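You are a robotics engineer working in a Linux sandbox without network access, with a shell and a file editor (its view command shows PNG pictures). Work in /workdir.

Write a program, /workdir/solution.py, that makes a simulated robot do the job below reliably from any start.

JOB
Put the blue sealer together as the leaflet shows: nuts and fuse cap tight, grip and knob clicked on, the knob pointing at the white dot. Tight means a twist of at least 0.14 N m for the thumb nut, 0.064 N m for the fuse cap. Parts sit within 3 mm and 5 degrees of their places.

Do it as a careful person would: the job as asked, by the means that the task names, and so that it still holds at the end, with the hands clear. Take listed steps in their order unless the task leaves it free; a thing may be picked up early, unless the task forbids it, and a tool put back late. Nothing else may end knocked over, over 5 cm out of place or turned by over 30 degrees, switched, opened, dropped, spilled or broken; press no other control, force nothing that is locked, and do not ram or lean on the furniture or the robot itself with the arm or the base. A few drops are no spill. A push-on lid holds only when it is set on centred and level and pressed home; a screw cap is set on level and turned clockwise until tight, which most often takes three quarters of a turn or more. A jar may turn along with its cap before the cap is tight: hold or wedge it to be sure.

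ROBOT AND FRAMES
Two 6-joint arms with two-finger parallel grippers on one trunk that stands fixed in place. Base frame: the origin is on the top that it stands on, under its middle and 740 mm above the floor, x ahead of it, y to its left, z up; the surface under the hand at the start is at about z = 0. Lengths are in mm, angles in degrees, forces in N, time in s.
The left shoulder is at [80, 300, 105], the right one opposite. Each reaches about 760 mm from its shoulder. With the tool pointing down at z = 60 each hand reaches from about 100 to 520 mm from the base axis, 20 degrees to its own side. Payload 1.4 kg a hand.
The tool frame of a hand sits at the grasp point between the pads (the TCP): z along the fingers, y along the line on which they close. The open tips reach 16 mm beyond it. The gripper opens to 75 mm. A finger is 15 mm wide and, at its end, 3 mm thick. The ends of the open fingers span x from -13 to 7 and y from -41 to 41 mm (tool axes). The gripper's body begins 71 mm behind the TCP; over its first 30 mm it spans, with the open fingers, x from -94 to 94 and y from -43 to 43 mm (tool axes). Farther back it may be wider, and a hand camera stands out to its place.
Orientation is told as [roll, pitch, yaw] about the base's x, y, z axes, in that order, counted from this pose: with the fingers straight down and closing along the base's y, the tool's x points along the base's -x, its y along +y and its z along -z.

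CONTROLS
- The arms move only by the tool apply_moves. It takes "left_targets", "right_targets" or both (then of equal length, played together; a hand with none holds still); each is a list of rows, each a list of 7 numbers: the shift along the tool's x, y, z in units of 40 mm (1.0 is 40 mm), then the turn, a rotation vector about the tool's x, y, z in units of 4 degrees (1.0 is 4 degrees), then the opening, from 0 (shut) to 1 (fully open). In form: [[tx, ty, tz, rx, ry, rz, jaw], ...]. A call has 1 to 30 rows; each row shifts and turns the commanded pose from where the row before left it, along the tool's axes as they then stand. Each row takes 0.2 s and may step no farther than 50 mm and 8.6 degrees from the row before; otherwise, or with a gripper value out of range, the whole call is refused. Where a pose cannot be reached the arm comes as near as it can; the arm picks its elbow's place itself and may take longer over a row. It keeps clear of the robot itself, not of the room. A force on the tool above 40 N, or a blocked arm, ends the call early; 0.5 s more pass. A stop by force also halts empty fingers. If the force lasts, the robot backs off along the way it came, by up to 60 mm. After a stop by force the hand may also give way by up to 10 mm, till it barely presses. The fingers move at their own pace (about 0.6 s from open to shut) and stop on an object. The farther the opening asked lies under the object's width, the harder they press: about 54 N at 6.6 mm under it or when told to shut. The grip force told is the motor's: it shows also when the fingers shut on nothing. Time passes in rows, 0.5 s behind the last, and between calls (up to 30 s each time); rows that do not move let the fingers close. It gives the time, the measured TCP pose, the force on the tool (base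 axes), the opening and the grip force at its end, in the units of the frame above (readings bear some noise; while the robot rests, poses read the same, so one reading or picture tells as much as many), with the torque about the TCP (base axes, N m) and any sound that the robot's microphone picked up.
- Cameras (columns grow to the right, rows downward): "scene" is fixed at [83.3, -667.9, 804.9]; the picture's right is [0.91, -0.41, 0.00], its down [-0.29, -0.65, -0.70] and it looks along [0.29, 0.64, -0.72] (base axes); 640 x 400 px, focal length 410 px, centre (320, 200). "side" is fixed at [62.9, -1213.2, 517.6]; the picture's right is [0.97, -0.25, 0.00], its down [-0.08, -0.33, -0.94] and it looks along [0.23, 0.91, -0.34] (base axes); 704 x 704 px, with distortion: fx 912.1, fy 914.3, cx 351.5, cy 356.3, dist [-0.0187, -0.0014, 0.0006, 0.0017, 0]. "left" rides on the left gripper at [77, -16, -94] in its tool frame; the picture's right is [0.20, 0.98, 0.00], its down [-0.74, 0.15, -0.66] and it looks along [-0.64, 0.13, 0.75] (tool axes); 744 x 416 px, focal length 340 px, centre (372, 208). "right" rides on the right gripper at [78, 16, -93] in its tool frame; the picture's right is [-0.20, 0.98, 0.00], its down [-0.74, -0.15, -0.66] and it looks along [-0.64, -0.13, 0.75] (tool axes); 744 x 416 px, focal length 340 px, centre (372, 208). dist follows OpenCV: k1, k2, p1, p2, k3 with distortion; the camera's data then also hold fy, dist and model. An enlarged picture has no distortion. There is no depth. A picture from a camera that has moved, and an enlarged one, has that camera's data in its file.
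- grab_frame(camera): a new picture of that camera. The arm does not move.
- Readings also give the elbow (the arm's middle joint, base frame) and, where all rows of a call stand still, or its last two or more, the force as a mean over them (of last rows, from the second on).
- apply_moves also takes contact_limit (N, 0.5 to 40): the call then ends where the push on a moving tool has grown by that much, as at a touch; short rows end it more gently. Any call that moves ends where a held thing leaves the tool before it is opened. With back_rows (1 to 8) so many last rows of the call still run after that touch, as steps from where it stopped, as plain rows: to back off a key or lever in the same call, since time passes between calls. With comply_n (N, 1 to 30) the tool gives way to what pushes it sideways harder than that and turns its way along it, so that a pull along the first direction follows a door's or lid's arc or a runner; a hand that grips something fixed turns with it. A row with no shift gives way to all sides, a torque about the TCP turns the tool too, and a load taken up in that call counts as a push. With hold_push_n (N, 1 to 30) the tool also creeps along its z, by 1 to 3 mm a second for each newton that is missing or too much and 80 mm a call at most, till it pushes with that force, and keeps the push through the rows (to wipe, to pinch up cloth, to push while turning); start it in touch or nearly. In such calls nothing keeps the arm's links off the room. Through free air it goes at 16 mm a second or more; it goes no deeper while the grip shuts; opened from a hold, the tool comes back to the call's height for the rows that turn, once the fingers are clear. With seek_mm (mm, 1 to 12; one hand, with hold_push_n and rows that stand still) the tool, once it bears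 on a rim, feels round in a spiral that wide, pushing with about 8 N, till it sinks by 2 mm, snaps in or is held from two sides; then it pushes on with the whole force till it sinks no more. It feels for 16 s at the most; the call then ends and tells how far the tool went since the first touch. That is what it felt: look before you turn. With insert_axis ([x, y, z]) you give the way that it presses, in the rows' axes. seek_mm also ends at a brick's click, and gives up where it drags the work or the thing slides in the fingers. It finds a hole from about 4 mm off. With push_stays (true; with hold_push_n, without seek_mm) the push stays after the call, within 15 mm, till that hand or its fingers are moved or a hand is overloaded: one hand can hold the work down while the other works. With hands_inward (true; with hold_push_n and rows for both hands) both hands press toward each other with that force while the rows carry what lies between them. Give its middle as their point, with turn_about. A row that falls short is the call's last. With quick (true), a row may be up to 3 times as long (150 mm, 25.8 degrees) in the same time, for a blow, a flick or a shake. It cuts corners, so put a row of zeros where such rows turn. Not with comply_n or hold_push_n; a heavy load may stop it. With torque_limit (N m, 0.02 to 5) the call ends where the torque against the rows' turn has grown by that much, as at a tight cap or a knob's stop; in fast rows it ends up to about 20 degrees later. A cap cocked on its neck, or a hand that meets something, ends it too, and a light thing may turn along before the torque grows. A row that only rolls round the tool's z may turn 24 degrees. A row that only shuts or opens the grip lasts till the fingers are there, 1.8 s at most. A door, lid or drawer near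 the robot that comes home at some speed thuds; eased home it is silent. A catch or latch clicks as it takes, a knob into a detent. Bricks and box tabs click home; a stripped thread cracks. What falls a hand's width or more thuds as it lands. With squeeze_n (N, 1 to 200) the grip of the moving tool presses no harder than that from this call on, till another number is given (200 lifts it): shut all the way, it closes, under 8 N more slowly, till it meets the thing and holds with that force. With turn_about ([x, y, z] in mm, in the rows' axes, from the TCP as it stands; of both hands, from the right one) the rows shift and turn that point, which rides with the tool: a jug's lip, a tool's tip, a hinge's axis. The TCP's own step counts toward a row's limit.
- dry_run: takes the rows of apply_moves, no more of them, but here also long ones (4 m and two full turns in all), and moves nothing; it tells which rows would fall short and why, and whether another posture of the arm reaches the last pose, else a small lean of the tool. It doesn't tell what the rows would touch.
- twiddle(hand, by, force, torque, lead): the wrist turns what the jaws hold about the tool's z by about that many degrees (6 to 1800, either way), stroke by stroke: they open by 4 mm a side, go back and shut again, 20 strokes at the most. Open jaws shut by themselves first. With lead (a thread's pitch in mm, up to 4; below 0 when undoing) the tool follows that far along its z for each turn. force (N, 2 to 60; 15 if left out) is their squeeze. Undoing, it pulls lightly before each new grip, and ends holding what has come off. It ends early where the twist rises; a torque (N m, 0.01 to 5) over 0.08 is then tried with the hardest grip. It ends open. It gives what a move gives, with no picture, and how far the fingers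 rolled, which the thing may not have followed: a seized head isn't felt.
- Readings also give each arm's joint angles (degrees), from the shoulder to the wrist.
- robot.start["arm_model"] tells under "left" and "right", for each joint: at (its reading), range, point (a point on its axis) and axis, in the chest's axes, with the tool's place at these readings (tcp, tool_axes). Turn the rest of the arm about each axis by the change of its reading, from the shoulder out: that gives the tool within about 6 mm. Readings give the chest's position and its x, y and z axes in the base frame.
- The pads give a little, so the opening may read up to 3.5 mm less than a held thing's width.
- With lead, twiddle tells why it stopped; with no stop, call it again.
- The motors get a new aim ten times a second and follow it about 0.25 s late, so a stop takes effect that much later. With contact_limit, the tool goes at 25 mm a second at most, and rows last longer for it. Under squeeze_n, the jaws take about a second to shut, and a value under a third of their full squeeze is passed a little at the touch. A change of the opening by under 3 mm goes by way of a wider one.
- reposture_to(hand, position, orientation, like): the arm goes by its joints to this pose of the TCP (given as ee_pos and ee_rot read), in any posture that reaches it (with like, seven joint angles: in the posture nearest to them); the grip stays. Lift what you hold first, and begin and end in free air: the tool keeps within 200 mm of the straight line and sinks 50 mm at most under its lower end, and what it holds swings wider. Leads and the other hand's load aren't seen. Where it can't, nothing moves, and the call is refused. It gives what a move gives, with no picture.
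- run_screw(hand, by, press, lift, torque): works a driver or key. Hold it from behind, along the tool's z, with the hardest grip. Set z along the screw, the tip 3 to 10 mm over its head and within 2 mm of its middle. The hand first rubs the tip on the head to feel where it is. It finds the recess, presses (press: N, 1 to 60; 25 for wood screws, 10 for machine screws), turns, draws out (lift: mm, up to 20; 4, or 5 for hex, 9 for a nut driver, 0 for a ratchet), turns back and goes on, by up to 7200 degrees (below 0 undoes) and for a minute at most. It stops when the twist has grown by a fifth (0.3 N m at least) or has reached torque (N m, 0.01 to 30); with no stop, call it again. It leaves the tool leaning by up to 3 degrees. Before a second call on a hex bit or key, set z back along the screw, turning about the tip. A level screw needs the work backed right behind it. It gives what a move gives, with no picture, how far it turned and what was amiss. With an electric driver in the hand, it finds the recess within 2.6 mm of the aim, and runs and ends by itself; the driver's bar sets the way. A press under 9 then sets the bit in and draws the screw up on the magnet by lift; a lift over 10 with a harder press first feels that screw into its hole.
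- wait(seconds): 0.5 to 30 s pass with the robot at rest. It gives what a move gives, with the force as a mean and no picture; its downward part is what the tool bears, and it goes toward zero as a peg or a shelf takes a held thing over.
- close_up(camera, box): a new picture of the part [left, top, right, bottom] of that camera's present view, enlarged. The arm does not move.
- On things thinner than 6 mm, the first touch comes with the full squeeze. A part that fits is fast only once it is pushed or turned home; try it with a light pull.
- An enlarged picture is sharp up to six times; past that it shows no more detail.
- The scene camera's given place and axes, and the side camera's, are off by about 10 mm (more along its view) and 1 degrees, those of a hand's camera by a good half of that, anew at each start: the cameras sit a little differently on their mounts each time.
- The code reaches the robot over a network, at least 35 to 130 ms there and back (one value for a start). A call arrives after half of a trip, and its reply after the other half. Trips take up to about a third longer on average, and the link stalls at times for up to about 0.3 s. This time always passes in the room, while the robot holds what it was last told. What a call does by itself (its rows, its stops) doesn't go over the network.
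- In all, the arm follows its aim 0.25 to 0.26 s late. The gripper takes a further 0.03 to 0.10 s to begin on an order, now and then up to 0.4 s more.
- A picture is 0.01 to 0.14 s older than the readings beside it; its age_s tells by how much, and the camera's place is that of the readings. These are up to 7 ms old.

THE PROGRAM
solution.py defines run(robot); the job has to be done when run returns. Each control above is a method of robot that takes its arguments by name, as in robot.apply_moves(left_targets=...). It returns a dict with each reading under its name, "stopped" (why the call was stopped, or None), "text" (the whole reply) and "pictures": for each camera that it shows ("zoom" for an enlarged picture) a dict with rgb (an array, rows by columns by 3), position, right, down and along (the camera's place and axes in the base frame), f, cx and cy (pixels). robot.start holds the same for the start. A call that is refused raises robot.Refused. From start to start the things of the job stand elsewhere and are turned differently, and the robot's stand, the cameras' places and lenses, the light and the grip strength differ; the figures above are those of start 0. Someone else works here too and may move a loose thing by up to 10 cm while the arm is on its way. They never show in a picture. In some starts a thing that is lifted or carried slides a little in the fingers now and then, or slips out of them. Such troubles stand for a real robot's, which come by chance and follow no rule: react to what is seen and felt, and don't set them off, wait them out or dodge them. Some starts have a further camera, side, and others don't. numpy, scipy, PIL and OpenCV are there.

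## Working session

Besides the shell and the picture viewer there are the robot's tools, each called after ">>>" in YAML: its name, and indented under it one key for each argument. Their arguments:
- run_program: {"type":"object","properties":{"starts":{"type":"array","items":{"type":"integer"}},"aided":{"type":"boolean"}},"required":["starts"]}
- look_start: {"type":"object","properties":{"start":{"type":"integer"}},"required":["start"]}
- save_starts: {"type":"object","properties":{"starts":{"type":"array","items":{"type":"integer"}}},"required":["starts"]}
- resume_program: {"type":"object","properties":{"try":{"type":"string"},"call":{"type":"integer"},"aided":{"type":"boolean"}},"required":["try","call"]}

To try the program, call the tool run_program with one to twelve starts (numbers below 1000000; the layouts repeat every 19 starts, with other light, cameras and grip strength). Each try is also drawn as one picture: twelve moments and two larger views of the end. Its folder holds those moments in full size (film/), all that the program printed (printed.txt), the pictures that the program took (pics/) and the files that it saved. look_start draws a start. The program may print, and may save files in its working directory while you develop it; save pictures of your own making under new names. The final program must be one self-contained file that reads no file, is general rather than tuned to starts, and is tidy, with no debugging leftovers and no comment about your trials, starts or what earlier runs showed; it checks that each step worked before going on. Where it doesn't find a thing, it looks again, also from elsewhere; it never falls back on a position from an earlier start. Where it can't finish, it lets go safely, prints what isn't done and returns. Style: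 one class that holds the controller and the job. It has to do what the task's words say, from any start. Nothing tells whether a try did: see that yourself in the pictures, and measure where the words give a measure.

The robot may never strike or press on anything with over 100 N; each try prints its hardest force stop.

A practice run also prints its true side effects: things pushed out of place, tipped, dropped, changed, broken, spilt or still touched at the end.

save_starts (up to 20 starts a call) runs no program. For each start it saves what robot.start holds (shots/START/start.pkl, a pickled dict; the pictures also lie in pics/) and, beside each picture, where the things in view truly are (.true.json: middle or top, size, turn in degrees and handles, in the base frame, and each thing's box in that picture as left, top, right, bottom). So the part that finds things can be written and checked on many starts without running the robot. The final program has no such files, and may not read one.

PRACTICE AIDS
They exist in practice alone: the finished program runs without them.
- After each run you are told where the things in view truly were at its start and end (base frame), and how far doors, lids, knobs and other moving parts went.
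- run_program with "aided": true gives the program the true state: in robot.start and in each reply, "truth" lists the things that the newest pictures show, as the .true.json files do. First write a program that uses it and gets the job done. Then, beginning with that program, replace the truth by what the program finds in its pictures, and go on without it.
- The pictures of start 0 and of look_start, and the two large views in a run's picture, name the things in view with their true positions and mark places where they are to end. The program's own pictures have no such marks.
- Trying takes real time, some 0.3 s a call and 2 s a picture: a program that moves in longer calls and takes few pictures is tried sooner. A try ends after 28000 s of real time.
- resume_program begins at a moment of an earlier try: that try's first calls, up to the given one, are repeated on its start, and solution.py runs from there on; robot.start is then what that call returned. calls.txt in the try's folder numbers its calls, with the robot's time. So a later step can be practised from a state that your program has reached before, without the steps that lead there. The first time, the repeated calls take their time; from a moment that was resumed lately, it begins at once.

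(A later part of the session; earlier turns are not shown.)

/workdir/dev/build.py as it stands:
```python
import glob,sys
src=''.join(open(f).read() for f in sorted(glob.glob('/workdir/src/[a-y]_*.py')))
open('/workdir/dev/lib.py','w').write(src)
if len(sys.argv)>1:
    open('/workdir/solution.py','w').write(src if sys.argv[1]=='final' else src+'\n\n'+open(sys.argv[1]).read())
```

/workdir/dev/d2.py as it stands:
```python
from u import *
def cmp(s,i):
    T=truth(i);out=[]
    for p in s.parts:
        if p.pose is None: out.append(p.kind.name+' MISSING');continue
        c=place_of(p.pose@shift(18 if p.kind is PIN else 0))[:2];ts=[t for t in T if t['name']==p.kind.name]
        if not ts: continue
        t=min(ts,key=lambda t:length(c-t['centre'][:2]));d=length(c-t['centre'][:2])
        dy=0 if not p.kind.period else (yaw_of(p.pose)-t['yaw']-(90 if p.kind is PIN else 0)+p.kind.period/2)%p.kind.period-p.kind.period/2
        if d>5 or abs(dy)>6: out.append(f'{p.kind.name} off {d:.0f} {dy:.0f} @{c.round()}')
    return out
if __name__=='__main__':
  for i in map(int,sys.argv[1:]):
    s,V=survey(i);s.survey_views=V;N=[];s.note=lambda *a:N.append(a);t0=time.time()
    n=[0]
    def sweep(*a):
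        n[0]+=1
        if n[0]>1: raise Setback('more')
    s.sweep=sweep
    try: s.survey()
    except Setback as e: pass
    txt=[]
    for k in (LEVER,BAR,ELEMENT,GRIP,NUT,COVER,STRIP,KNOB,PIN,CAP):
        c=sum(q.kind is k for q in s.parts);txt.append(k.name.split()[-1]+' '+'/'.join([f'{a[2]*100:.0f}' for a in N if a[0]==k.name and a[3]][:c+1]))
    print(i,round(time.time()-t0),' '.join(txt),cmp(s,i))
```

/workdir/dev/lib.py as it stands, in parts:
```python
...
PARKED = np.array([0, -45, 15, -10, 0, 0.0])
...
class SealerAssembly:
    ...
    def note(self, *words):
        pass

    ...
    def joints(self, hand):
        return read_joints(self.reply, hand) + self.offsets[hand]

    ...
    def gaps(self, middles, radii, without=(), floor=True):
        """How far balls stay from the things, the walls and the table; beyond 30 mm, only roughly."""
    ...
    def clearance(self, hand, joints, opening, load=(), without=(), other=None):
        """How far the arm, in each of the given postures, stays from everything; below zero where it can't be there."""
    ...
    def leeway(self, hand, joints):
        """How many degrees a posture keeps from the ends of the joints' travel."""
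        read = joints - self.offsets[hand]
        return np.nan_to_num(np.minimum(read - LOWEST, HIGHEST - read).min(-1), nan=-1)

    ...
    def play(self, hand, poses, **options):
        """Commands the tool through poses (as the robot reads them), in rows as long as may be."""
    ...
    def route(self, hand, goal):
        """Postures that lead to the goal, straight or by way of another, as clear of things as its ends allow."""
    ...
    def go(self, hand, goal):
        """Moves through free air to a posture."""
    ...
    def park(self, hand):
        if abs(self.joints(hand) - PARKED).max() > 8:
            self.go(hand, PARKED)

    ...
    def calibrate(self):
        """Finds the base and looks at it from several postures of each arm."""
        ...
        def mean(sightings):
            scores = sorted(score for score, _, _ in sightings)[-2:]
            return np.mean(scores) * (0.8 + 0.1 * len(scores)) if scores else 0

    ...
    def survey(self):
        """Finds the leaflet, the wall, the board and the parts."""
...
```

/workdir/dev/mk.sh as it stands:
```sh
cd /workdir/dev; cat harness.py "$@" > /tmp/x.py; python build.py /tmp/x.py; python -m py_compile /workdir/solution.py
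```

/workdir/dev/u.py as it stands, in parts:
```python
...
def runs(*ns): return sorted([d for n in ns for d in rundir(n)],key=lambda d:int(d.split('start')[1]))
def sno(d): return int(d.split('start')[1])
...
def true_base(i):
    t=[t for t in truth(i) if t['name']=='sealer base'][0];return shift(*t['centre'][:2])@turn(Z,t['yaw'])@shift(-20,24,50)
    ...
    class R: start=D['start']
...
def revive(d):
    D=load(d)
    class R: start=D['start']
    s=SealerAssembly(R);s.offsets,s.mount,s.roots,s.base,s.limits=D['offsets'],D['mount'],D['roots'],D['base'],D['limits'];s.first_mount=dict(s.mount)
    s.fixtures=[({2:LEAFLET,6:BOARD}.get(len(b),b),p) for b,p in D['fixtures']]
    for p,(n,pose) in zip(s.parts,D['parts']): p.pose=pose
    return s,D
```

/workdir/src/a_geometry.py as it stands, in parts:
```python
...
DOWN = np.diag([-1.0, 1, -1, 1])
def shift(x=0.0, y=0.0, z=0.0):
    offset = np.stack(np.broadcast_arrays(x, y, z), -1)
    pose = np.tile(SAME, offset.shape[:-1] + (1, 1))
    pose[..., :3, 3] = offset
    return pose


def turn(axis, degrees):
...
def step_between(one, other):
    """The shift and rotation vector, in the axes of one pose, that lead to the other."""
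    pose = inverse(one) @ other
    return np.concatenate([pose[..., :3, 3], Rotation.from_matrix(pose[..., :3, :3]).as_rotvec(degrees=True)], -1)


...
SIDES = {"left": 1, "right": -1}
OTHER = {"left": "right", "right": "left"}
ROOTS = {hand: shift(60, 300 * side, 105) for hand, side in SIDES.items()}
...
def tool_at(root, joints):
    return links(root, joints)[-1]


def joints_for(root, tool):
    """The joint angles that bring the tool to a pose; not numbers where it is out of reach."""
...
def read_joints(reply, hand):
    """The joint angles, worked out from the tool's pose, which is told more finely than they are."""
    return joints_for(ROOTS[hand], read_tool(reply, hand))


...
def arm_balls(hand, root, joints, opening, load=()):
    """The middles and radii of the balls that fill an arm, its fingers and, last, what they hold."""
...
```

```bash
cd /workdir/dev; cat > x3.py <<'EOF'
def experiment(s):
    s.calibrate()
    s.survey()
    print(len(s.survey_views),[p.kind.name for p in s.parts if p.pose is None])
    for hand in SIDES:
        s.park(OTHER[hand])
        for y,pitch in ((SIDES[hand]*150,-10),):
            tool=shift(330,y,165)@turn(Z,-SIDES[hand]*28)@turn(Y,pitch)@DOWN
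            q=joints_for(s.roots[hand],tool); s.go(hand,q); q=q-s.offsets[hand]
            def mv(path,tag):
                s.play(hand,tool_at(ROOTS[hand],np.array(path))); s.note('fr',hand,tag,path[-1]-q,path[-1]-read_joints(s.reply,hand))
            for rows in (2,6):
                for k in range(3):
                    for sg in (1,-1):
                        d=sg*np.array([2,-2,2,2,2,2.])
                        mv([q-d]*2+list(np.linspace(q-d,q,rows+1)[1:]),(rows,sg))
            d=np.array([1,-1,1,1,1,1.])
            for k in range(1,19): mv([q+d*0.1*k],('creep',k))
EOF
sh mk.sh x3.py
```

```text
(no output)
```

>>> run_program:
  starts: [0,3,6,12,13,16]

```text
start 0: the program ran to its end; ended at 238 s after 117 calls; force stops 0; side effects: none; picture: runs/012_start0/film.png
truly, at the start (base frame, mm): sealer base middle [333.0, 37.0, 45.0], turned -91.0 degrees; insulating bar middle [208.0, 308.0, 7.0], turned -57.0 degrees; heating element middle [378.0, 318.0, 18.0], turned -91.0 degrees; strip cover middle [542.0, 327.0, 8.0], turned -136.0 degrees; clamp strip middle [582.0, -291.0, 4.0], turned -111.0 degrees; clamp strip middle [474.0, -270.0, 4.0], turned 87.0 degrees; fuse middle [314.0, 379.0, 24.0], turned 89.0 degrees; pressure arm middle [117.0, 42.0, 23.0], turned -91.0 degrees; hinge pin middle [204.0, 144.0, 7.0], turned 135.0 degrees; thumb nut middle [259.0, -174.0, 9.0], turned -91.0 degrees; thumb nut middle [176.0, -105.0, 9.0], turned 105.0 degrees; thumb nut middle [450.0, -107.0, 9.0], turned 159.0 degrees; thumb nut middle [422.0, -195.0, 9.0], turned -112.0 degrees; fuse cap middle [232.0, -365.0, 11.0], turned -101.0 degrees; timer knob middle [421.0, -273.0, 9.0], turned -80.0 degrees; palm grip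 middle [245.0, -238.0, 13.0], turned 89.0 degrees
truly, at the end (base frame, mm): sealer base middle [333.0, 37.0, 45.0], turned -91.0 degrees; insulating bar middle [208.0, 308.0, 7.0], turned -57.0 degrees; heating element middle [378.0, 318.0, 18.0], turned -91.0 degrees; strip cover middle [542.0, 327.0, 8.0], turned -136.0 degrees; clamp strip middle [582.0, -291.0, 4.0], turned -111.0 degrees; clamp strip middle [474.0, -270.0, 4.0], turned 87.0 degrees; fuse middle [314.0, 379.0, 24.0], turned 89.0 degrees; pressure arm middle [117.0, 42.0, 23.0], turned -91.0 degrees; hinge pin middle [204.0, 144.0, 7.0], turned 135.0 degrees; thumb nut middle [259.0, -174.0, 9.0], turned -91.0 degrees; thumb nut middle [176.0, -105.0, 9.0], turned 105.0 degrees; thumb nut middle [450.0, -107.0, 9.0], turned 159.0 degrees; thumb nut middle [422.0, -195.0, 9.0], turned -112.0 degrees; fuse cap middle [232.0, -365.0, 11.0], turned -101.0 degrees; timer knob middle [421.0, -273.0, 9.0], turned -80.0 degrees; palm grip middle [245.0, -238.0, 13.0], turned 89.0 degrees
21 []
sim 238 cpu 69 real 349 {'apply_moves': 207, 'grab_frame': 31, 'close_up': 2} calls 117

start 3: the program ran to its end; ended at 211 s after 113 calls; force stops 0; side effects: none; picture: runs/012_start3/film.png
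truly, at the start (base frame, mm): sealer base middle [412.0, 316.0, 45.0], turned -88.0 degrees; insulating bar middle [118.0, 454.0, 7.0], turned -104.0 degrees; heating element middle [308.0, 614.0, 18.0], turned -89.0 degrees; strip cover middle [446.0, 581.0, 8.0], turned 91.0 degrees; clamp strip middle [555.0, 6.0, 4.0], turned 175.0 degrees; clamp strip middle [458.0, 24.0, 4.0], turned -85.0 degrees; fuse middle [241.0, 673.0, 24.0], turned 91.0 degrees; pressure arm middle [265.0, 296.0, 23.0], turned -95.0 degrees; hinge pin middle [533.0, 644.0, 7.0], turned -10.0 degrees; thumb nut middle [124.0, 197.0, 9.0], turned -95.0 degrees; thumb nut middle [388.0, 20.0, 9.0], turned 76.0 degrees; thumb nut middle [302.0, 121.0, 9.0], turned 101.0 degrees; thumb nut middle [294.0, 33.0, 9.0], turned 70.0 degrees; fuse cap middle [187.0, 14.0, 11.0], turned -59.0 degrees; timer knob middle [333.0, -18.0, 9.0], turned 7.0 degrees; palm grip middle [98.0, 102.0, 13.0], turned -27.0 degrees
truly, at the end (base frame, mm): sealer base middle [412.0, 316.0, 45.0], turned -88.0 degrees; insulating bar middle [118.0, 454.0, 7.0], turned -104.0 degrees; heating element middle [308.0, 614.0, 18.0], turned -89.0 degrees; strip cover middle [446.0, 581.0, 8.0], turned 91.0 degrees; clamp strip middle [555.0, 6.0, 4.0], turned 175.0 degrees; clamp strip middle [458.0, 24.0, 4.0], turned -85.0 degrees; fuse middle [241.0, 673.0, 24.0], turned 91.0 degrees; pressure arm middle [265.0, 296.0, 23.0], turned -95.0 degrees; hinge pin middle [533.0, 644.0, 7.0], turned -10.0 degrees; thumb nut middle [124.0, 197.0, 9.0], turned -95.0 degrees; thumb nut middle [388.0, 20.0, 9.0], turned 76.0 degrees; thumb nut middle [302.0, 121.0, 9.0], turned 101.0 degrees; thumb nut middle [294.0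, 33.0, 9.0], turned 70.0 degrees; fuse cap middle [187.0, 14.0, 11.0], turned -59.0 degrees; timer knob middle [333.0, -18.0, 9.0], turned 7.0 degrees; palm grip middle [98.0, 102.0, 13.0], turned -27.0 degrees
19 []
sim 211 cpu 66 real 338 {'apply_moves': 187, 'grab_frame': 28, 'close_up': 2} calls 113

start 6: the program ran to its end; ended at 56 s after 25 calls; force stops 0; side effects: none; picture: runs/012_start6/film.png
truly, at the start (base frame, mm): sealer base middle [408.0, -2.0, 45.0], turned -88.0 degrees; insulating bar middle [163.0, 260.0, 7.0], turned -56.0 degrees; heating element middle [356.0, 288.0, 18.0], turned -100.0 degrees; strip cover middle [498.0, 325.0, 8.0], turned -16.0 degrees; clamp strip middle [218.0, -341.0, 4.0], turned 178.0 degrees; clamp strip middle [592.0, -256.0, 4.0], turned -54.0 degrees; fuse middle [302.0, 358.0, 24.0], turned 80.0 degrees; pressure arm middle [154.0, 29.0, 23.0], turned -79.0 degrees; hinge pin middle [297.0, 285.0, 15.0], turned 94.0 degrees; thumb nut middle [284.0, -82.0, 9.0], turned -38.0 degrees; thumb nut middle [255.0, -133.0, 9.0], turned -84.0 degrees; thumb nut middle [294.0, -184.0, 9.0], turned 14.0 degrees; thumb nut middle [296.0, -241.0, 9.0], turned -164.0 degrees; fuse cap middle [419.0, -284.0, 11.0], turned 31.0 degrees; timer knob middle [358.0, -253.0, 9.0], turned -10.0 degrees; palm grip middle [83.0, -154.0, 13.0], turned -16.0 degrees
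truly, at the end (base frame, mm): sealer base middle [408.0, -2.0, 45.0], turned -88.0 degrees; insulating bar middle [163.0, 260.0, 7.0], turned -56.0 degrees; heating element middle [356.0, 288.0, 18.0], turned -100.0 degrees; strip cover middle [498.0, 325.0, 8.0], turned -16.0 degrees; clamp strip middle [218.0, -341.0, 4.0], turned 178.0 degrees; clamp strip middle [592.0, -256.0, 4.0], turned -54.0 degrees; fuse middle [302.0, 358.0, 24.0], turned 80.0 degrees; pressure arm middle [154.0, 29.0, 23.0], turned -79.0 degrees; hinge pin middle [297.0, 285.0, 15.0], turned 94.0 degrees; thumb nut middle [284.0, -82.0, 9.0], turned -38.0 degrees; thumb nut middle [255.0, -133.0, 9.0], turned -84.0 degrees; thumb nut middle [294.0, -184.0, 9.0], turned 14.0 degrees; thumb nut middle [296.0, -241.0, 9.0], turned -164.0 degrees; fuse cap middle [419.0, -284.0, 11.0], turned 31.0 degrees; timer knob middle [358.0, -253.0, 9.0], turned -10.0 degrees; palm grip middle [83.0, -154.0, 13.0], turned -16.0 degrees
Traceback (most recent call last):
  File "solution.py", line 1100, in run
    try: experiment(s)
         ~~~~~~~~~~^^^
  File "solution.py", line 1105, in experiment
    s.calibrate()
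    ~~~~~~~~~~~^^
  File "solution.py", line 906, in calibrate
    self.park(hand)
    ~~~~~~~~~^^^^^^
  File "solution.py", line 762, in park
    self.go(hand, PARKED)
    ~~~~~~~^^^^^^^^^^^^^^
  File "solution.py", line 726, in go
    path = self.route(hand, goal)
  File "solution.py", line 722, in route
    raise Setback("there is no free way")
<run_path>.Setback: there is no free way
sim 56 cpu 13 real 79 {'apply_moves': 45, 'grab_frame': 15, 'close_up': 2} calls 25

start 12: the program ran to its end; ended at 233 s after 119 calls; force stops 0; side effects: none; picture: runs/012_start12/film.png
truly, at the start (base frame, mm): sealer base middle [399.0, 227.0, 45.0], turned -92.0 degrees; insulating bar middle [55.0, 449.0, 7.0], turned -111.0 degrees; heating element middle [362.0, 506.0, 18.0], turned -78.0 degrees; strip cover middle [443.0, 500.0, 8.0], turned -91.0 degrees; clamp strip middle [416.0, -139.0, 4.0], turned -177.0 degrees; clamp strip middle [437.0, -24.0, 4.0], turned 77.0 degrees; fuse middle [286.0, 551.0, 24.0], turned 102.0 degrees; pressure arm middle [152.0, 269.0, 23.0], turned 91.0 degrees; hinge pin middle [190.0, 505.0, 7.0], turned 42.0 degrees; thumb nut middle [253.0, 116.0, 9.0], turned 81.0 degrees; thumb nut middle [201.0, 41.0, 9.0], turned 96.0 degrees; thumb nut middle [372.0, 37.0, 9.0], turned 114.0 degrees; thumb nut middle [277.0, -8.0, 9.0], turned -178.0 degrees; fuse cap middle [240.0, -50.0, 11.0], turned 47.0 degrees; timer knob middle [312.0, -57.0, 9.0], turned -39.0 degrees; palm grip middle [128.0, 20.0, 13.0], turned -77.0 degrees
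truly, at the end (base frame, mm): sealer base middle [399.0, 227.0, 45.0], turned -92.0 degrees; insulating bar middle [55.0, 449.0, 7.0], turned -111.0 degrees; heating element middle [362.0, 506.0, 18.0], turned -78.0 degrees; strip cover middle [443.0, 500.0, 8.0], turned -91.0 degrees; clamp strip middle [416.0, -139.0, 4.0], turned -177.0 degrees; clamp strip middle [437.0, -24.0, 4.0], turned 77.0 degrees; fuse middle [286.0, 551.0, 24.0], turned 102.0 degrees; pressure arm middle [152.0, 269.0, 23.0], turned 91.0 degrees; hinge pin middle [190.0, 505.0, 7.0], turned 42.0 degrees; thumb nut middle [253.0, 116.0, 9.0], turned 81.0 degrees; thumb nut middle [201.0, 41.0, 9.0], turned 96.0 degrees; thumb nut middle [372.0, 37.0, 9.0], turned 114.0 degrees; thumb nut middle [277.0, -8.0, 9.0], turned -178.0 degrees; fuse cap middle [240.0, -50.0, 11.0], turned 47.0 degrees; timer knob middle [312.0, -57.0, 9.0], turned -39.0 degrees; palm grip middle [128.0, 20.0, 13.0], turned -77.0 degrees
22 []
sim 233 cpu 80 real 364 {'apply_moves': 204, 'grab_frame': 31, 'close_up': 2} calls 119

start 13: the program ran to its end; ended at 279 s after 137 calls; force stops 0; side effects: none; picture: runs/012_start13/film.png
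truly, at the start (base frame, mm): sealer base middle [361.0, 134.0, 45.0], turned -90.0 degrees; insulating bar middle [481.0, 240.0, 7.0], turned 94.0 degrees; heating element middle [385.0, 399.0, 18.0], turned -91.0 degrees; strip cover middle [542.0, 403.0, 8.0], turned 165.0 degrees; clamp strip middle [404.0, -100.0, 4.0], turned -87.0 degrees; clamp strip middle [526.0, -221.0, 4.0], turned 145.0 degrees; fuse middle [321.0, 460.0, 24.0], turned 89.0 degrees; pressure arm middle [137.0, 48.0, 23.0], turned 85.0 degrees; hinge pin middle [232.0, 362.0, 7.0], turned 35.0 degrees; thumb nut middle [255.0, 41.0, 9.0], turned -176.0 degrees; thumb nut middle [224.0, -3.0, 9.0], turned -140.0 degrees; thumb nut middle [356.0, -46.0, 9.0], turned 90.0 degrees; thumb nut middle [290.0, -97.0, 9.0], turned 62.0 degrees; fuse cap middle [95.0, -155.0, 11.0], turned -24.0 degrees; timer knob middle [473.0, -101.0, 9.0], turned -18.0 degrees; palm grip middle [212.0, -138.0, 13.0], turned -11.0 degrees
truly, at the end (base frame, mm): sealer base middle [361.0, 134.0, 45.0], turned -90.0 degrees; insulating bar middle [481.0, 240.0, 7.0], turned 94.0 degrees; heating element middle [385.0, 399.0, 18.0], turned -91.0 degrees; strip cover middle [542.0, 403.0, 8.0], turned 165.0 degrees; clamp strip middle [404.0, -100.0, 4.0], turned -87.0 degrees; clamp strip middle [526.0, -221.0, 4.0], turned 145.0 degrees; pressure arm middle [137.0, 48.0, 23.0], turned 85.0 degrees; hinge pin middle [232.0, 362.0, 7.0], turned 35.0 degrees; thumb nut middle [255.0, 41.0, 9.0], turned -176.0 degrees; thumb nut middle [224.0, -3.0, 9.0], turned -140.0 degrees; thumb nut middle [356.0, -46.0, 9.0], turned 90.0 degrees; thumb nut middle [290.0, -97.0, 9.0], turned 62.0 degrees; fuse cap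 middle [95.0, -155.0, 11.0], turned -24.0 degrees; timer knob middle [473.0, -101.0, 9.0], turned -18.0 degrees; palm grip middle [212.0, -138.0, 13.0], turned -11.0 degrees; cream divider middle [313.0, -367.0, 20.0], turned -90.0 degrees
30 []
sim 278 cpu 96 real 411 {'apply_moves': 233, 'grab_frame': 41, 'close_up': 2} calls 137

start 16: the program ran to its end; ended at 218 s after 113 calls; force stops 0; side effects: none; picture: runs/012_start16/film.png
truly, at the start (base frame, mm): sealer base middle [414.0, 314.0, 45.0], turned -90.0 degrees; insulating bar middle [156.0, 517.0, 7.0], turned -51.0 degrees; heating element middle [363.0, 607.0, 18.0], turned -75.0 degrees; strip cover middle [461.0, 566.0, 8.0], turned -91.0 degrees; clamp strip middle [393.0, 75.0, 4.0], turned 79.0 degrees; clamp strip middle [477.0, 84.0, 4.0], turned -84.0 degrees; pressure arm middle [154.0, 250.0, 23.0], turned -93.0 degrees; hinge pin middle [219.0, 651.0, 7.0], turned 171.0 degrees; thumb nut middle [249.0, 226.0, 9.0], turned 101.0 degrees; thumb nut middle [211.0, 133.0, 9.0], turned 119.0 degrees; thumb nut middle [272.0, 146.0, 9.0], turned 85.0 degrees; thumb nut middle [318.0, 152.0, 9.0], turned -114.0 degrees; fuse cap middle [322.0, 60.0, 11.0], turned -146.0 degrees; timer knob middle [317.0, 5.0, 9.0], turned 42.0 degrees; palm grip middle [223.0, 31.0, 13.0], turned 46.0 degrees; black divider middle [393.0, -167.0, 20.0], turned -90.0 degrees
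truly, at the end (base frame, mm): sealer base middle [414.0, 314.0, 45.0], turned -90.0 degrees; insulating bar middle [156.0, 517.0, 7.0], turned -51.0 degrees; heating element middle [363.0, 607.0, 18.0], turned -75.0 degrees; strip cover middle [461.0, 566.0, 8.0], turned -91.0 degrees; clamp strip middle [393.0, 75.0, 4.0], turned 79.0 degrees; clamp strip middle [477.0, 84.0, 4.0], turned -84.0 degrees; pressure arm middle [154.0, 250.0, 23.0], turned -93.0 degrees; hinge pin middle [219.0, 651.0, 7.0], turned 171.0 degrees; thumb nut middle [249.0, 226.0, 9.0], turned 101.0 degrees; thumb nut middle [211.0, 133.0, 9.0], turned 119.0 degrees; thumb nut middle [272.0, 146.0, 9.0], turned 85.0 degrees; thumb nut middle [318.0, 152.0, 9.0], turned -114.0 degrees; fuse cap middle [322.0, 60.0, 11.0], turned -146.0 degrees; timer knob middle [317.0, 5.0, 9.0], turned 42.0 degrees; palm grip middle [223.0, 31.0, 13.0], turned 46.0 degrees; cream divider middle [313.0, -167.0, 20.0], turned -90.0 degrees
19 []
sim 218 cpu 67 real 321 {'apply_moves': 184, 'grab_frame': 26, 'close_up': 2} calls 113
```

```bash
cd /workdir/dev; export OMP_NUM_THREADS=1; cat > f1.py <<'EOF'
from u import *
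from d2 import cmp
for d in runs(12):
    s,D=revive(d);i=sno(d)
    if s.parts[0].pose is None:
        print(i,D['notes'],step_between(true_base(i),s.base)); 
        s.reply={**D['log'][-1][2]}
        for h in SIDES: print(h,s.joints(h),s.clearance(h,np.array([s.joints(h),PARKED]),75),s.leeway(h,s.joints(h)))
        print(s.limits)
        continue
    print(i,cmp(s,i),step_between(true_base(i),s.base))
    for h in SIDES:
        N=[n for n in D['notes'] if n[2]=='fr' and n[3]==h]
        t=''
        for rows in (2,6):
            p,m=(np.array([n[6] for n in N if n[4]==(rows,sg)]) for sg in (1,-1))
            t+=f' d{rows} {(p.mean(0)-m.mean(0))/2}'
        print('  ',h[0],t,'sag',(p.mean(0)+m.mean(0))/2,'sd',np.sqrt((p.var(0,ddof=1)+m.var(0,ddof=1))/2))
    if i==0: print(np.array([n[5]-n[6] for n in N if n[4][0]=='creep']))
EOF
python f1.py
```

```text
0 [] [ 0.33  0.51  0.    0.    0.   -0.23]
   l  d2 [ 0.24 -0.71  0.43  0.63  0.39  0.45] d6 [ 0.22 -0.57  0.37  0.38  0.44  0.34] sag [ 0.2  -0.12  0.25 -0.34  0.02 -0.2 ] sd [0.13 0.18 0.25 0.06 0.16 0.19]
   r  d2 [ 0.35 -0.59  0.4   0.55  0.34  0.32] d6 [ 0.28 -0.61  0.54  0.45  0.43  0.44] sag [-0.06  0.06 -0.29  0.18 -0.02  0.07] sd [0.16 0.16 0.19 0.16 0.14 0.2 ]
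[[ 0.56 -0.83  0.84  0.29  0.32  0.1 ]
 [ 0.53 -0.8   0.8   0.29  0.41  0.03]
 [ 0.53 -0.79  0.8   0.29  0.42  0.13]
 [ 0.6  -0.8   0.8   0.29  0.41  0.06]
 [ 0.77 -0.83  0.81  0.2   0.41  0.09]
 [ 0.69 -0.72  0.7   0.4   0.66  0.26]
 [ 0.74 -0.86  0.8   0.33  0.66  0.31]
 [ 0.84 -0.69  0.65  0.62  0.58  0.31]
 [ 0.85 -0.71  0.65  0.74  0.58  0.29]
 [ 0.93 -0.83  0.82  0.69  0.84  0.62]
 [ 0.99 -0.8   0.86  0.72  0.85  0.65]
 [ 1.21 -0.87  1.07  0.77  0.86  0.63]
 [ 1.31 -0.82  1.03  0.88  1.02  0.93]
 [ 1.39 -1.1   1.43  0.84  1.01  0.85]
 [ 1.39 -1.1   1.43  0.84  1.01  0.85]
 [ 1.61 -1.18  1.41  1.04  1.15  1.02]
 [ 1.74 -1.33  1.58  1.13  1.16  1.09]
 [ 1.85 -1.29  1.61  1.16  1.3   1.27]]
3 ['pressure arm off 2 -180 @[266. 294.]', 'hinge pin off 6 2 @[532. 649.]'] [-0.5   1.62  0.    0.    0.   -0.23]
   l  d2 [ 0.29 -0.5   0.42  0.43  0.45  0.36] d6 [ 0.22 -0.52  0.54  0.37  0.47  0.41] sag [-0.03 -0.59  0.62 -0.38 -0.03  0.08] sd [0.13 0.23 0.35 0.3  0.12 0.15]
   r  d2 [ 0.19 -0.57  0.48  0.35  0.36  0.3 ] d6 [ 0.35 -0.55  0.5   0.26  0.32  0.25] sag [-0.01 -0.16  0.12 -0.14 -0.06  0.03] sd [0.07 0.13 0.26 0.2  0.13 0.11]
6 [(10, 10.7, 'base', np.float64(0.7715445317720112)), (10, 10.7, 'misfit', 1, np.float64(0.08367348456304877), np.float64(0.031768748034703406)), (12, 19.5, 'misfit', 2, np.float64(0.09235467902443513), np.float64(0.057944037331948535)), (14, 26.0, 'misfit', 3, np.float64(0.2580721837434552), np.float64(0.1504994615071969)), (16, 28.9, 'misfit', 4, np.float64(0.3079142064644608), np.float64(0.1875470331444176)), (19, 38.5, 'misfit', 5, np.float64(0.2837246480254494), np.float64(0.1472990464956433)), (21, 45.0, 'misfit', 6, np.float64(0.2681984962785648), np.float64(0.142272768114424)), (23, 48.3, 'misfit', 7, np.float64(0.2821834117255776), np.float64(0.1720729634193173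)), (25, 55.9, 'misfit', 8, np.float64(0.2770052826045239), np.float64(0.16590767482816443))] [0.35 0.57 0.   0.   0.   0.25]Traceback (most recent call last):
  File "/workdir/dev/f1.py", line 8, in <module>
    for h in SIDES: print(h,s.joints(h),s.clearance(h,np.array([s.joints(h),PARKED]),75),s.leeway(h,s.joints(h)))
                            ~~~~~~~~^^^
  File "/workdir/dev/lib.py", line 628, in joints
    return read_joints(self.reply, hand) + self.offsets[hand]
           ~~~~~~~~~~~^^^^^^^^^^^^^^^^^^
  File "/workdir/dev/lib.py", line 135, in read_joints
    return joints_for(ROOTS[hand], read_tool(reply, hand))
                                   ~~~~~~~~~^^^^^^^^^^^^^
  File "/workdir/dev/lib.py", line 129, in read_tool
    roll, pitch, yaw = reply[hand + "_ee_rot"]
                       ~~~~~^^^^^^^^^^^^^^^^^^
KeyError: 'left_ee_rot'
```

```bash
cd /workdir/dev; export OMP_NUM_THREADS=1; cat > f1.py <<'EOF'
from u import *
for d in runs(12):
    s,D=revive(d);i=sno(d);L=D['log']
    if s.parts[0].pose is None:
        s.reply=[l[2] for l in L if 'left_ee_pos' in l[2]][-1]
        for h in SIDES: print(h,s.joints(h),s.clearance(h,np.array([s.joints(h),PARKED]),75),s.leeway(h,s.joints(h)))
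        continue
    for h in SIDES:
        N=[n for n in D['notes'] if n[2]=='fr' and n[3]==h]
        J=lambda n:np.array(L[n[0]-1][2][h+'_joint angles']);P=lambda n:np.array(L[n[0]-1][2][h+'_ee_pos']);R=lambda n:np.array(L[n[0]-1][2][h+'_ee_rot'])
        t=''
        for rows in (2,6):
            p,m=(np.array([np.r_[J(n)[[0,1,3,4,5,6]],P(n)] for n in N if n[4]==(rows,sg)]) for sg in (1,-1))
            t+=f' d{rows} {(p.mean(0)-m.mean(0))[:6]/2} sd {np.sqrt((p.var(0,ddof=1)+m.var(0,ddof=1))/2)[6:]}'
        print(i,h[0],t)
    if i==0: print(np.array([np.r_[J(n)[[0,1,3,4,5,6]],P(n),R(n)] for n in N if n[4][0]=='creep']))
EOF
python f1.py
```

```text
0 l  d2 [ 0.23  0.72 -0.45 -0.63 -0.4  -0.43] sd [0.99 0.73 1.66] d6 [ 0.22  0.57 -0.35 -0.38 -0.43 -0.35] sd [0.9  0.93 0.39]
0 r  d2 [-0.35  0.6  -0.4  -0.53  0.37  0.28] sd [0.76 0.89 0.59] d6 [-0.3   0.6  -0.5  -0.45  0.42  0.42] sd [0.72 0.51 0.71]
[[  29.4    7.6   85.9   75.8   89.3    3.9  322.8 -146.1  167.1    1.5  -10.6   25.4]
 [  29.3    7.6   85.9   75.7   89.2    3.9  322.9 -145.9  167.1    1.6  -10.6   25.3]
 [  29.4    7.6   85.9   75.7   89.2    3.9  322.9 -145.9  167.1    1.6  -10.6   25.4]
 [  29.4    7.6   85.9   75.7   89.2    3.9  322.7 -145.6  167.1    1.6  -10.6   25.4]
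 [  29.6    7.6   85.9   75.7   89.2    3.9  322.5 -144.7  167.2    1.6  -10.7   25.6]
 [  29.5    7.6   85.9   75.8   88.9    3.7  322.1 -144.7  167.2    1.8  -10.5   25.7]
 [  29.6    7.6   85.9   75.8   88.9    3.7  321.8 -144.6  167.4    1.8  -10.6   25.8]
 [  29.7    7.6   85.9   76.    89.     3.7  321.2 -144.6  167.2    1.7  -10.3   25.9]
 [  29.7    7.6   85.9   76.1   89.     3.7  320.7 -144.8  167.3    1.7  -10.2   25.9]
 [  29.7    7.6   86.    76.1   88.7    3.3  319.8 -144.3  167.2    1.9  -10.2   26.3]
 [  29.8    7.6   86.    76.1   88.7    3.4  319.4 -144.1  166.9    1.9  -10.1   26.4]
 [  30.     7.6   86.2   76.2   88.6    3.4  317.9 -143.6  166.3    1.9   -9.9   26.6]
 [  30.1    7.5   86.3   76.3   88.5    3.1  317.3 -143.1  166.3    2.    -9.8   27. ]
 [  30.2    7.3   86.6   76.3   88.5    3.1  315.7 -143.5  165.9    2.    -9.7   27. ]
 [  30.2    7.3   86.6   76.3   88.5    3.1  315.7 -143.5  165.9    2.    -9.7   27. ]
 [  30.4    7.2   86.6   76.5   88.4    2.9  314.2 -142.7  166.4    2.1   -9.6   27.4]
 [  30.6    7.1   86.8   76.5   88.4    3.   312.9 -142.7  166.4    2.1   -9.5   27.6]
 [  30.7    7.1   86.8   76.6   88.2    2.7  312.3 -142.1  166.1    2.2   -9.4   27.9]]
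3 l  d2 [ 0.28  0.5  -0.4  -0.43 -0.47 -0.37] sd [0.84 1.2  0.37] d6 [ 0.22  0.53 -0.58 -0.35 -0.5  -0.43] sd [0.56 0.53 0.42]
3 r  d2 [-0.18  0.55 -0.45 -0.37  0.35  0.33] sd [0.94 0.4  0.53] d6 [-0.35  0.53 -0.5  -0.25  0.32  0.23] sd [0.62 0.43 0.51]
left [ -0.38 -44.7   14.59 -10.21   0.1    0.29] [1.47 0.6 ] 3.2125245599135663
right [ 71.25 -11.42  25.77 -39.85 -50.91  67.75] [35.71 25.79] 37.566512526710454
12 l  d2 [ 0.2   0.58 -0.52 -0.48 -0.35 -0.35] sd [0.37 0.2  0.55] d6 [ 0.27  0.63 -0.62 -0.43 -0.28 -0.42] sd [0.48 0.46 0.26]
12 r  d2 [-0.25  0.6  -0.55 -0.43  0.33  0.37] sd [0.36 0.23 0.36] d6 [-0.3   0.47 -0.52 -0.35  0.38  0.33] sd [0.33 0.51 0.16]
13 l  d2 [ 0.27  0.67 -0.57 -0.4  -0.48 -0.38] sd [0.4  0.63 0.38] d6 [ 0.32  0.65 -0.57 -0.42 -0.37 -0.28] sd [0.48 0.26 0.5 ]
13 r  d2 [-0.27  0.68 -0.62 -0.38  0.38  0.47] sd [0.45 0.37 0.15] d6 [-0.32  0.55 -0.47 -0.37  0.38  0.35] sd [0.48 0.45 0.38]
16 l  d2 [ 0.22  0.8  -0.67 -0.38 -0.45 -0.48] sd [0.5  0.44 0.54] d6 [ 0.28  0.5  -0.42 -0.45 -0.32 -0.42] sd [0.78 0.66 0.23]
16 r  d2 [-0.32  0.48 -0.35 -0.52  0.3   0.37] sd [0.65 0.49 0.37] d6 [-0.2   0.53 -0.42 -0.42  0.32  0.38] sd [0.84 0.32 0.29]
```

```bash
cd /workdir/dev; export OMP_NUM_THREADS=1; cat > f2.py <<'EOF'
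from u import *
d=[d for d in runs(12) if sno(d)==6][0]
s,D=revive(d);L=D['log'];s.reply=[l[2] for l in L if 'left_ee_pos' in l[2]][-1]
h='right';path=np.linspace(s.joints(h),PARKED,17);print(s.clearance(h,path,75),s.offsets,s.leeway(h,path))
for h,q in (('right',path[8]),('left',s.joints('left'))):
  m,r=arm_balls(h,s.roots[h],q,75);g=s.gaps(m,r);print(g[:24].round())
ok=0
for k in range(20):
    try: s.route('right',PARKED);ok+=1
    except Setback: pass
print(ok)
EOF
python f2.py
```

```text
[ 35.71  24.9   15.05   6.36  -0.97  -6.79 -10.96 -13.34 -13.85 -12.41  -9.    -3.61   3.76  13.04  24.16  29.8   25.79] {'left': array([ 0.22,  0.12, -0.36, -5.  , -0.96, -0.94]), 'right': array([ 0.01,  0.31,  0.54,  1.42, -0.47, -4.36])} [37.57 37.41 35.54 33.68 31.81 29.95 28.08 26.21 24.35 22.48 20.62 18.75 16.88 15.02 13.15 11.29  9.42]
[-43.  -4.  24.  12.   0. -12. -14.  10.  33.  57.  81. 104. 128. 173. 180. 156. 154. 151. 145. 125. 105.  86. 110. 120.]
[-48. -12.  32.  48.  48.  30.   1.  37.  51.  51.  52.  52.  52.  51.  51.  57.  57.  57.  80.  80.  80.  80. 109.  88.]
15
```

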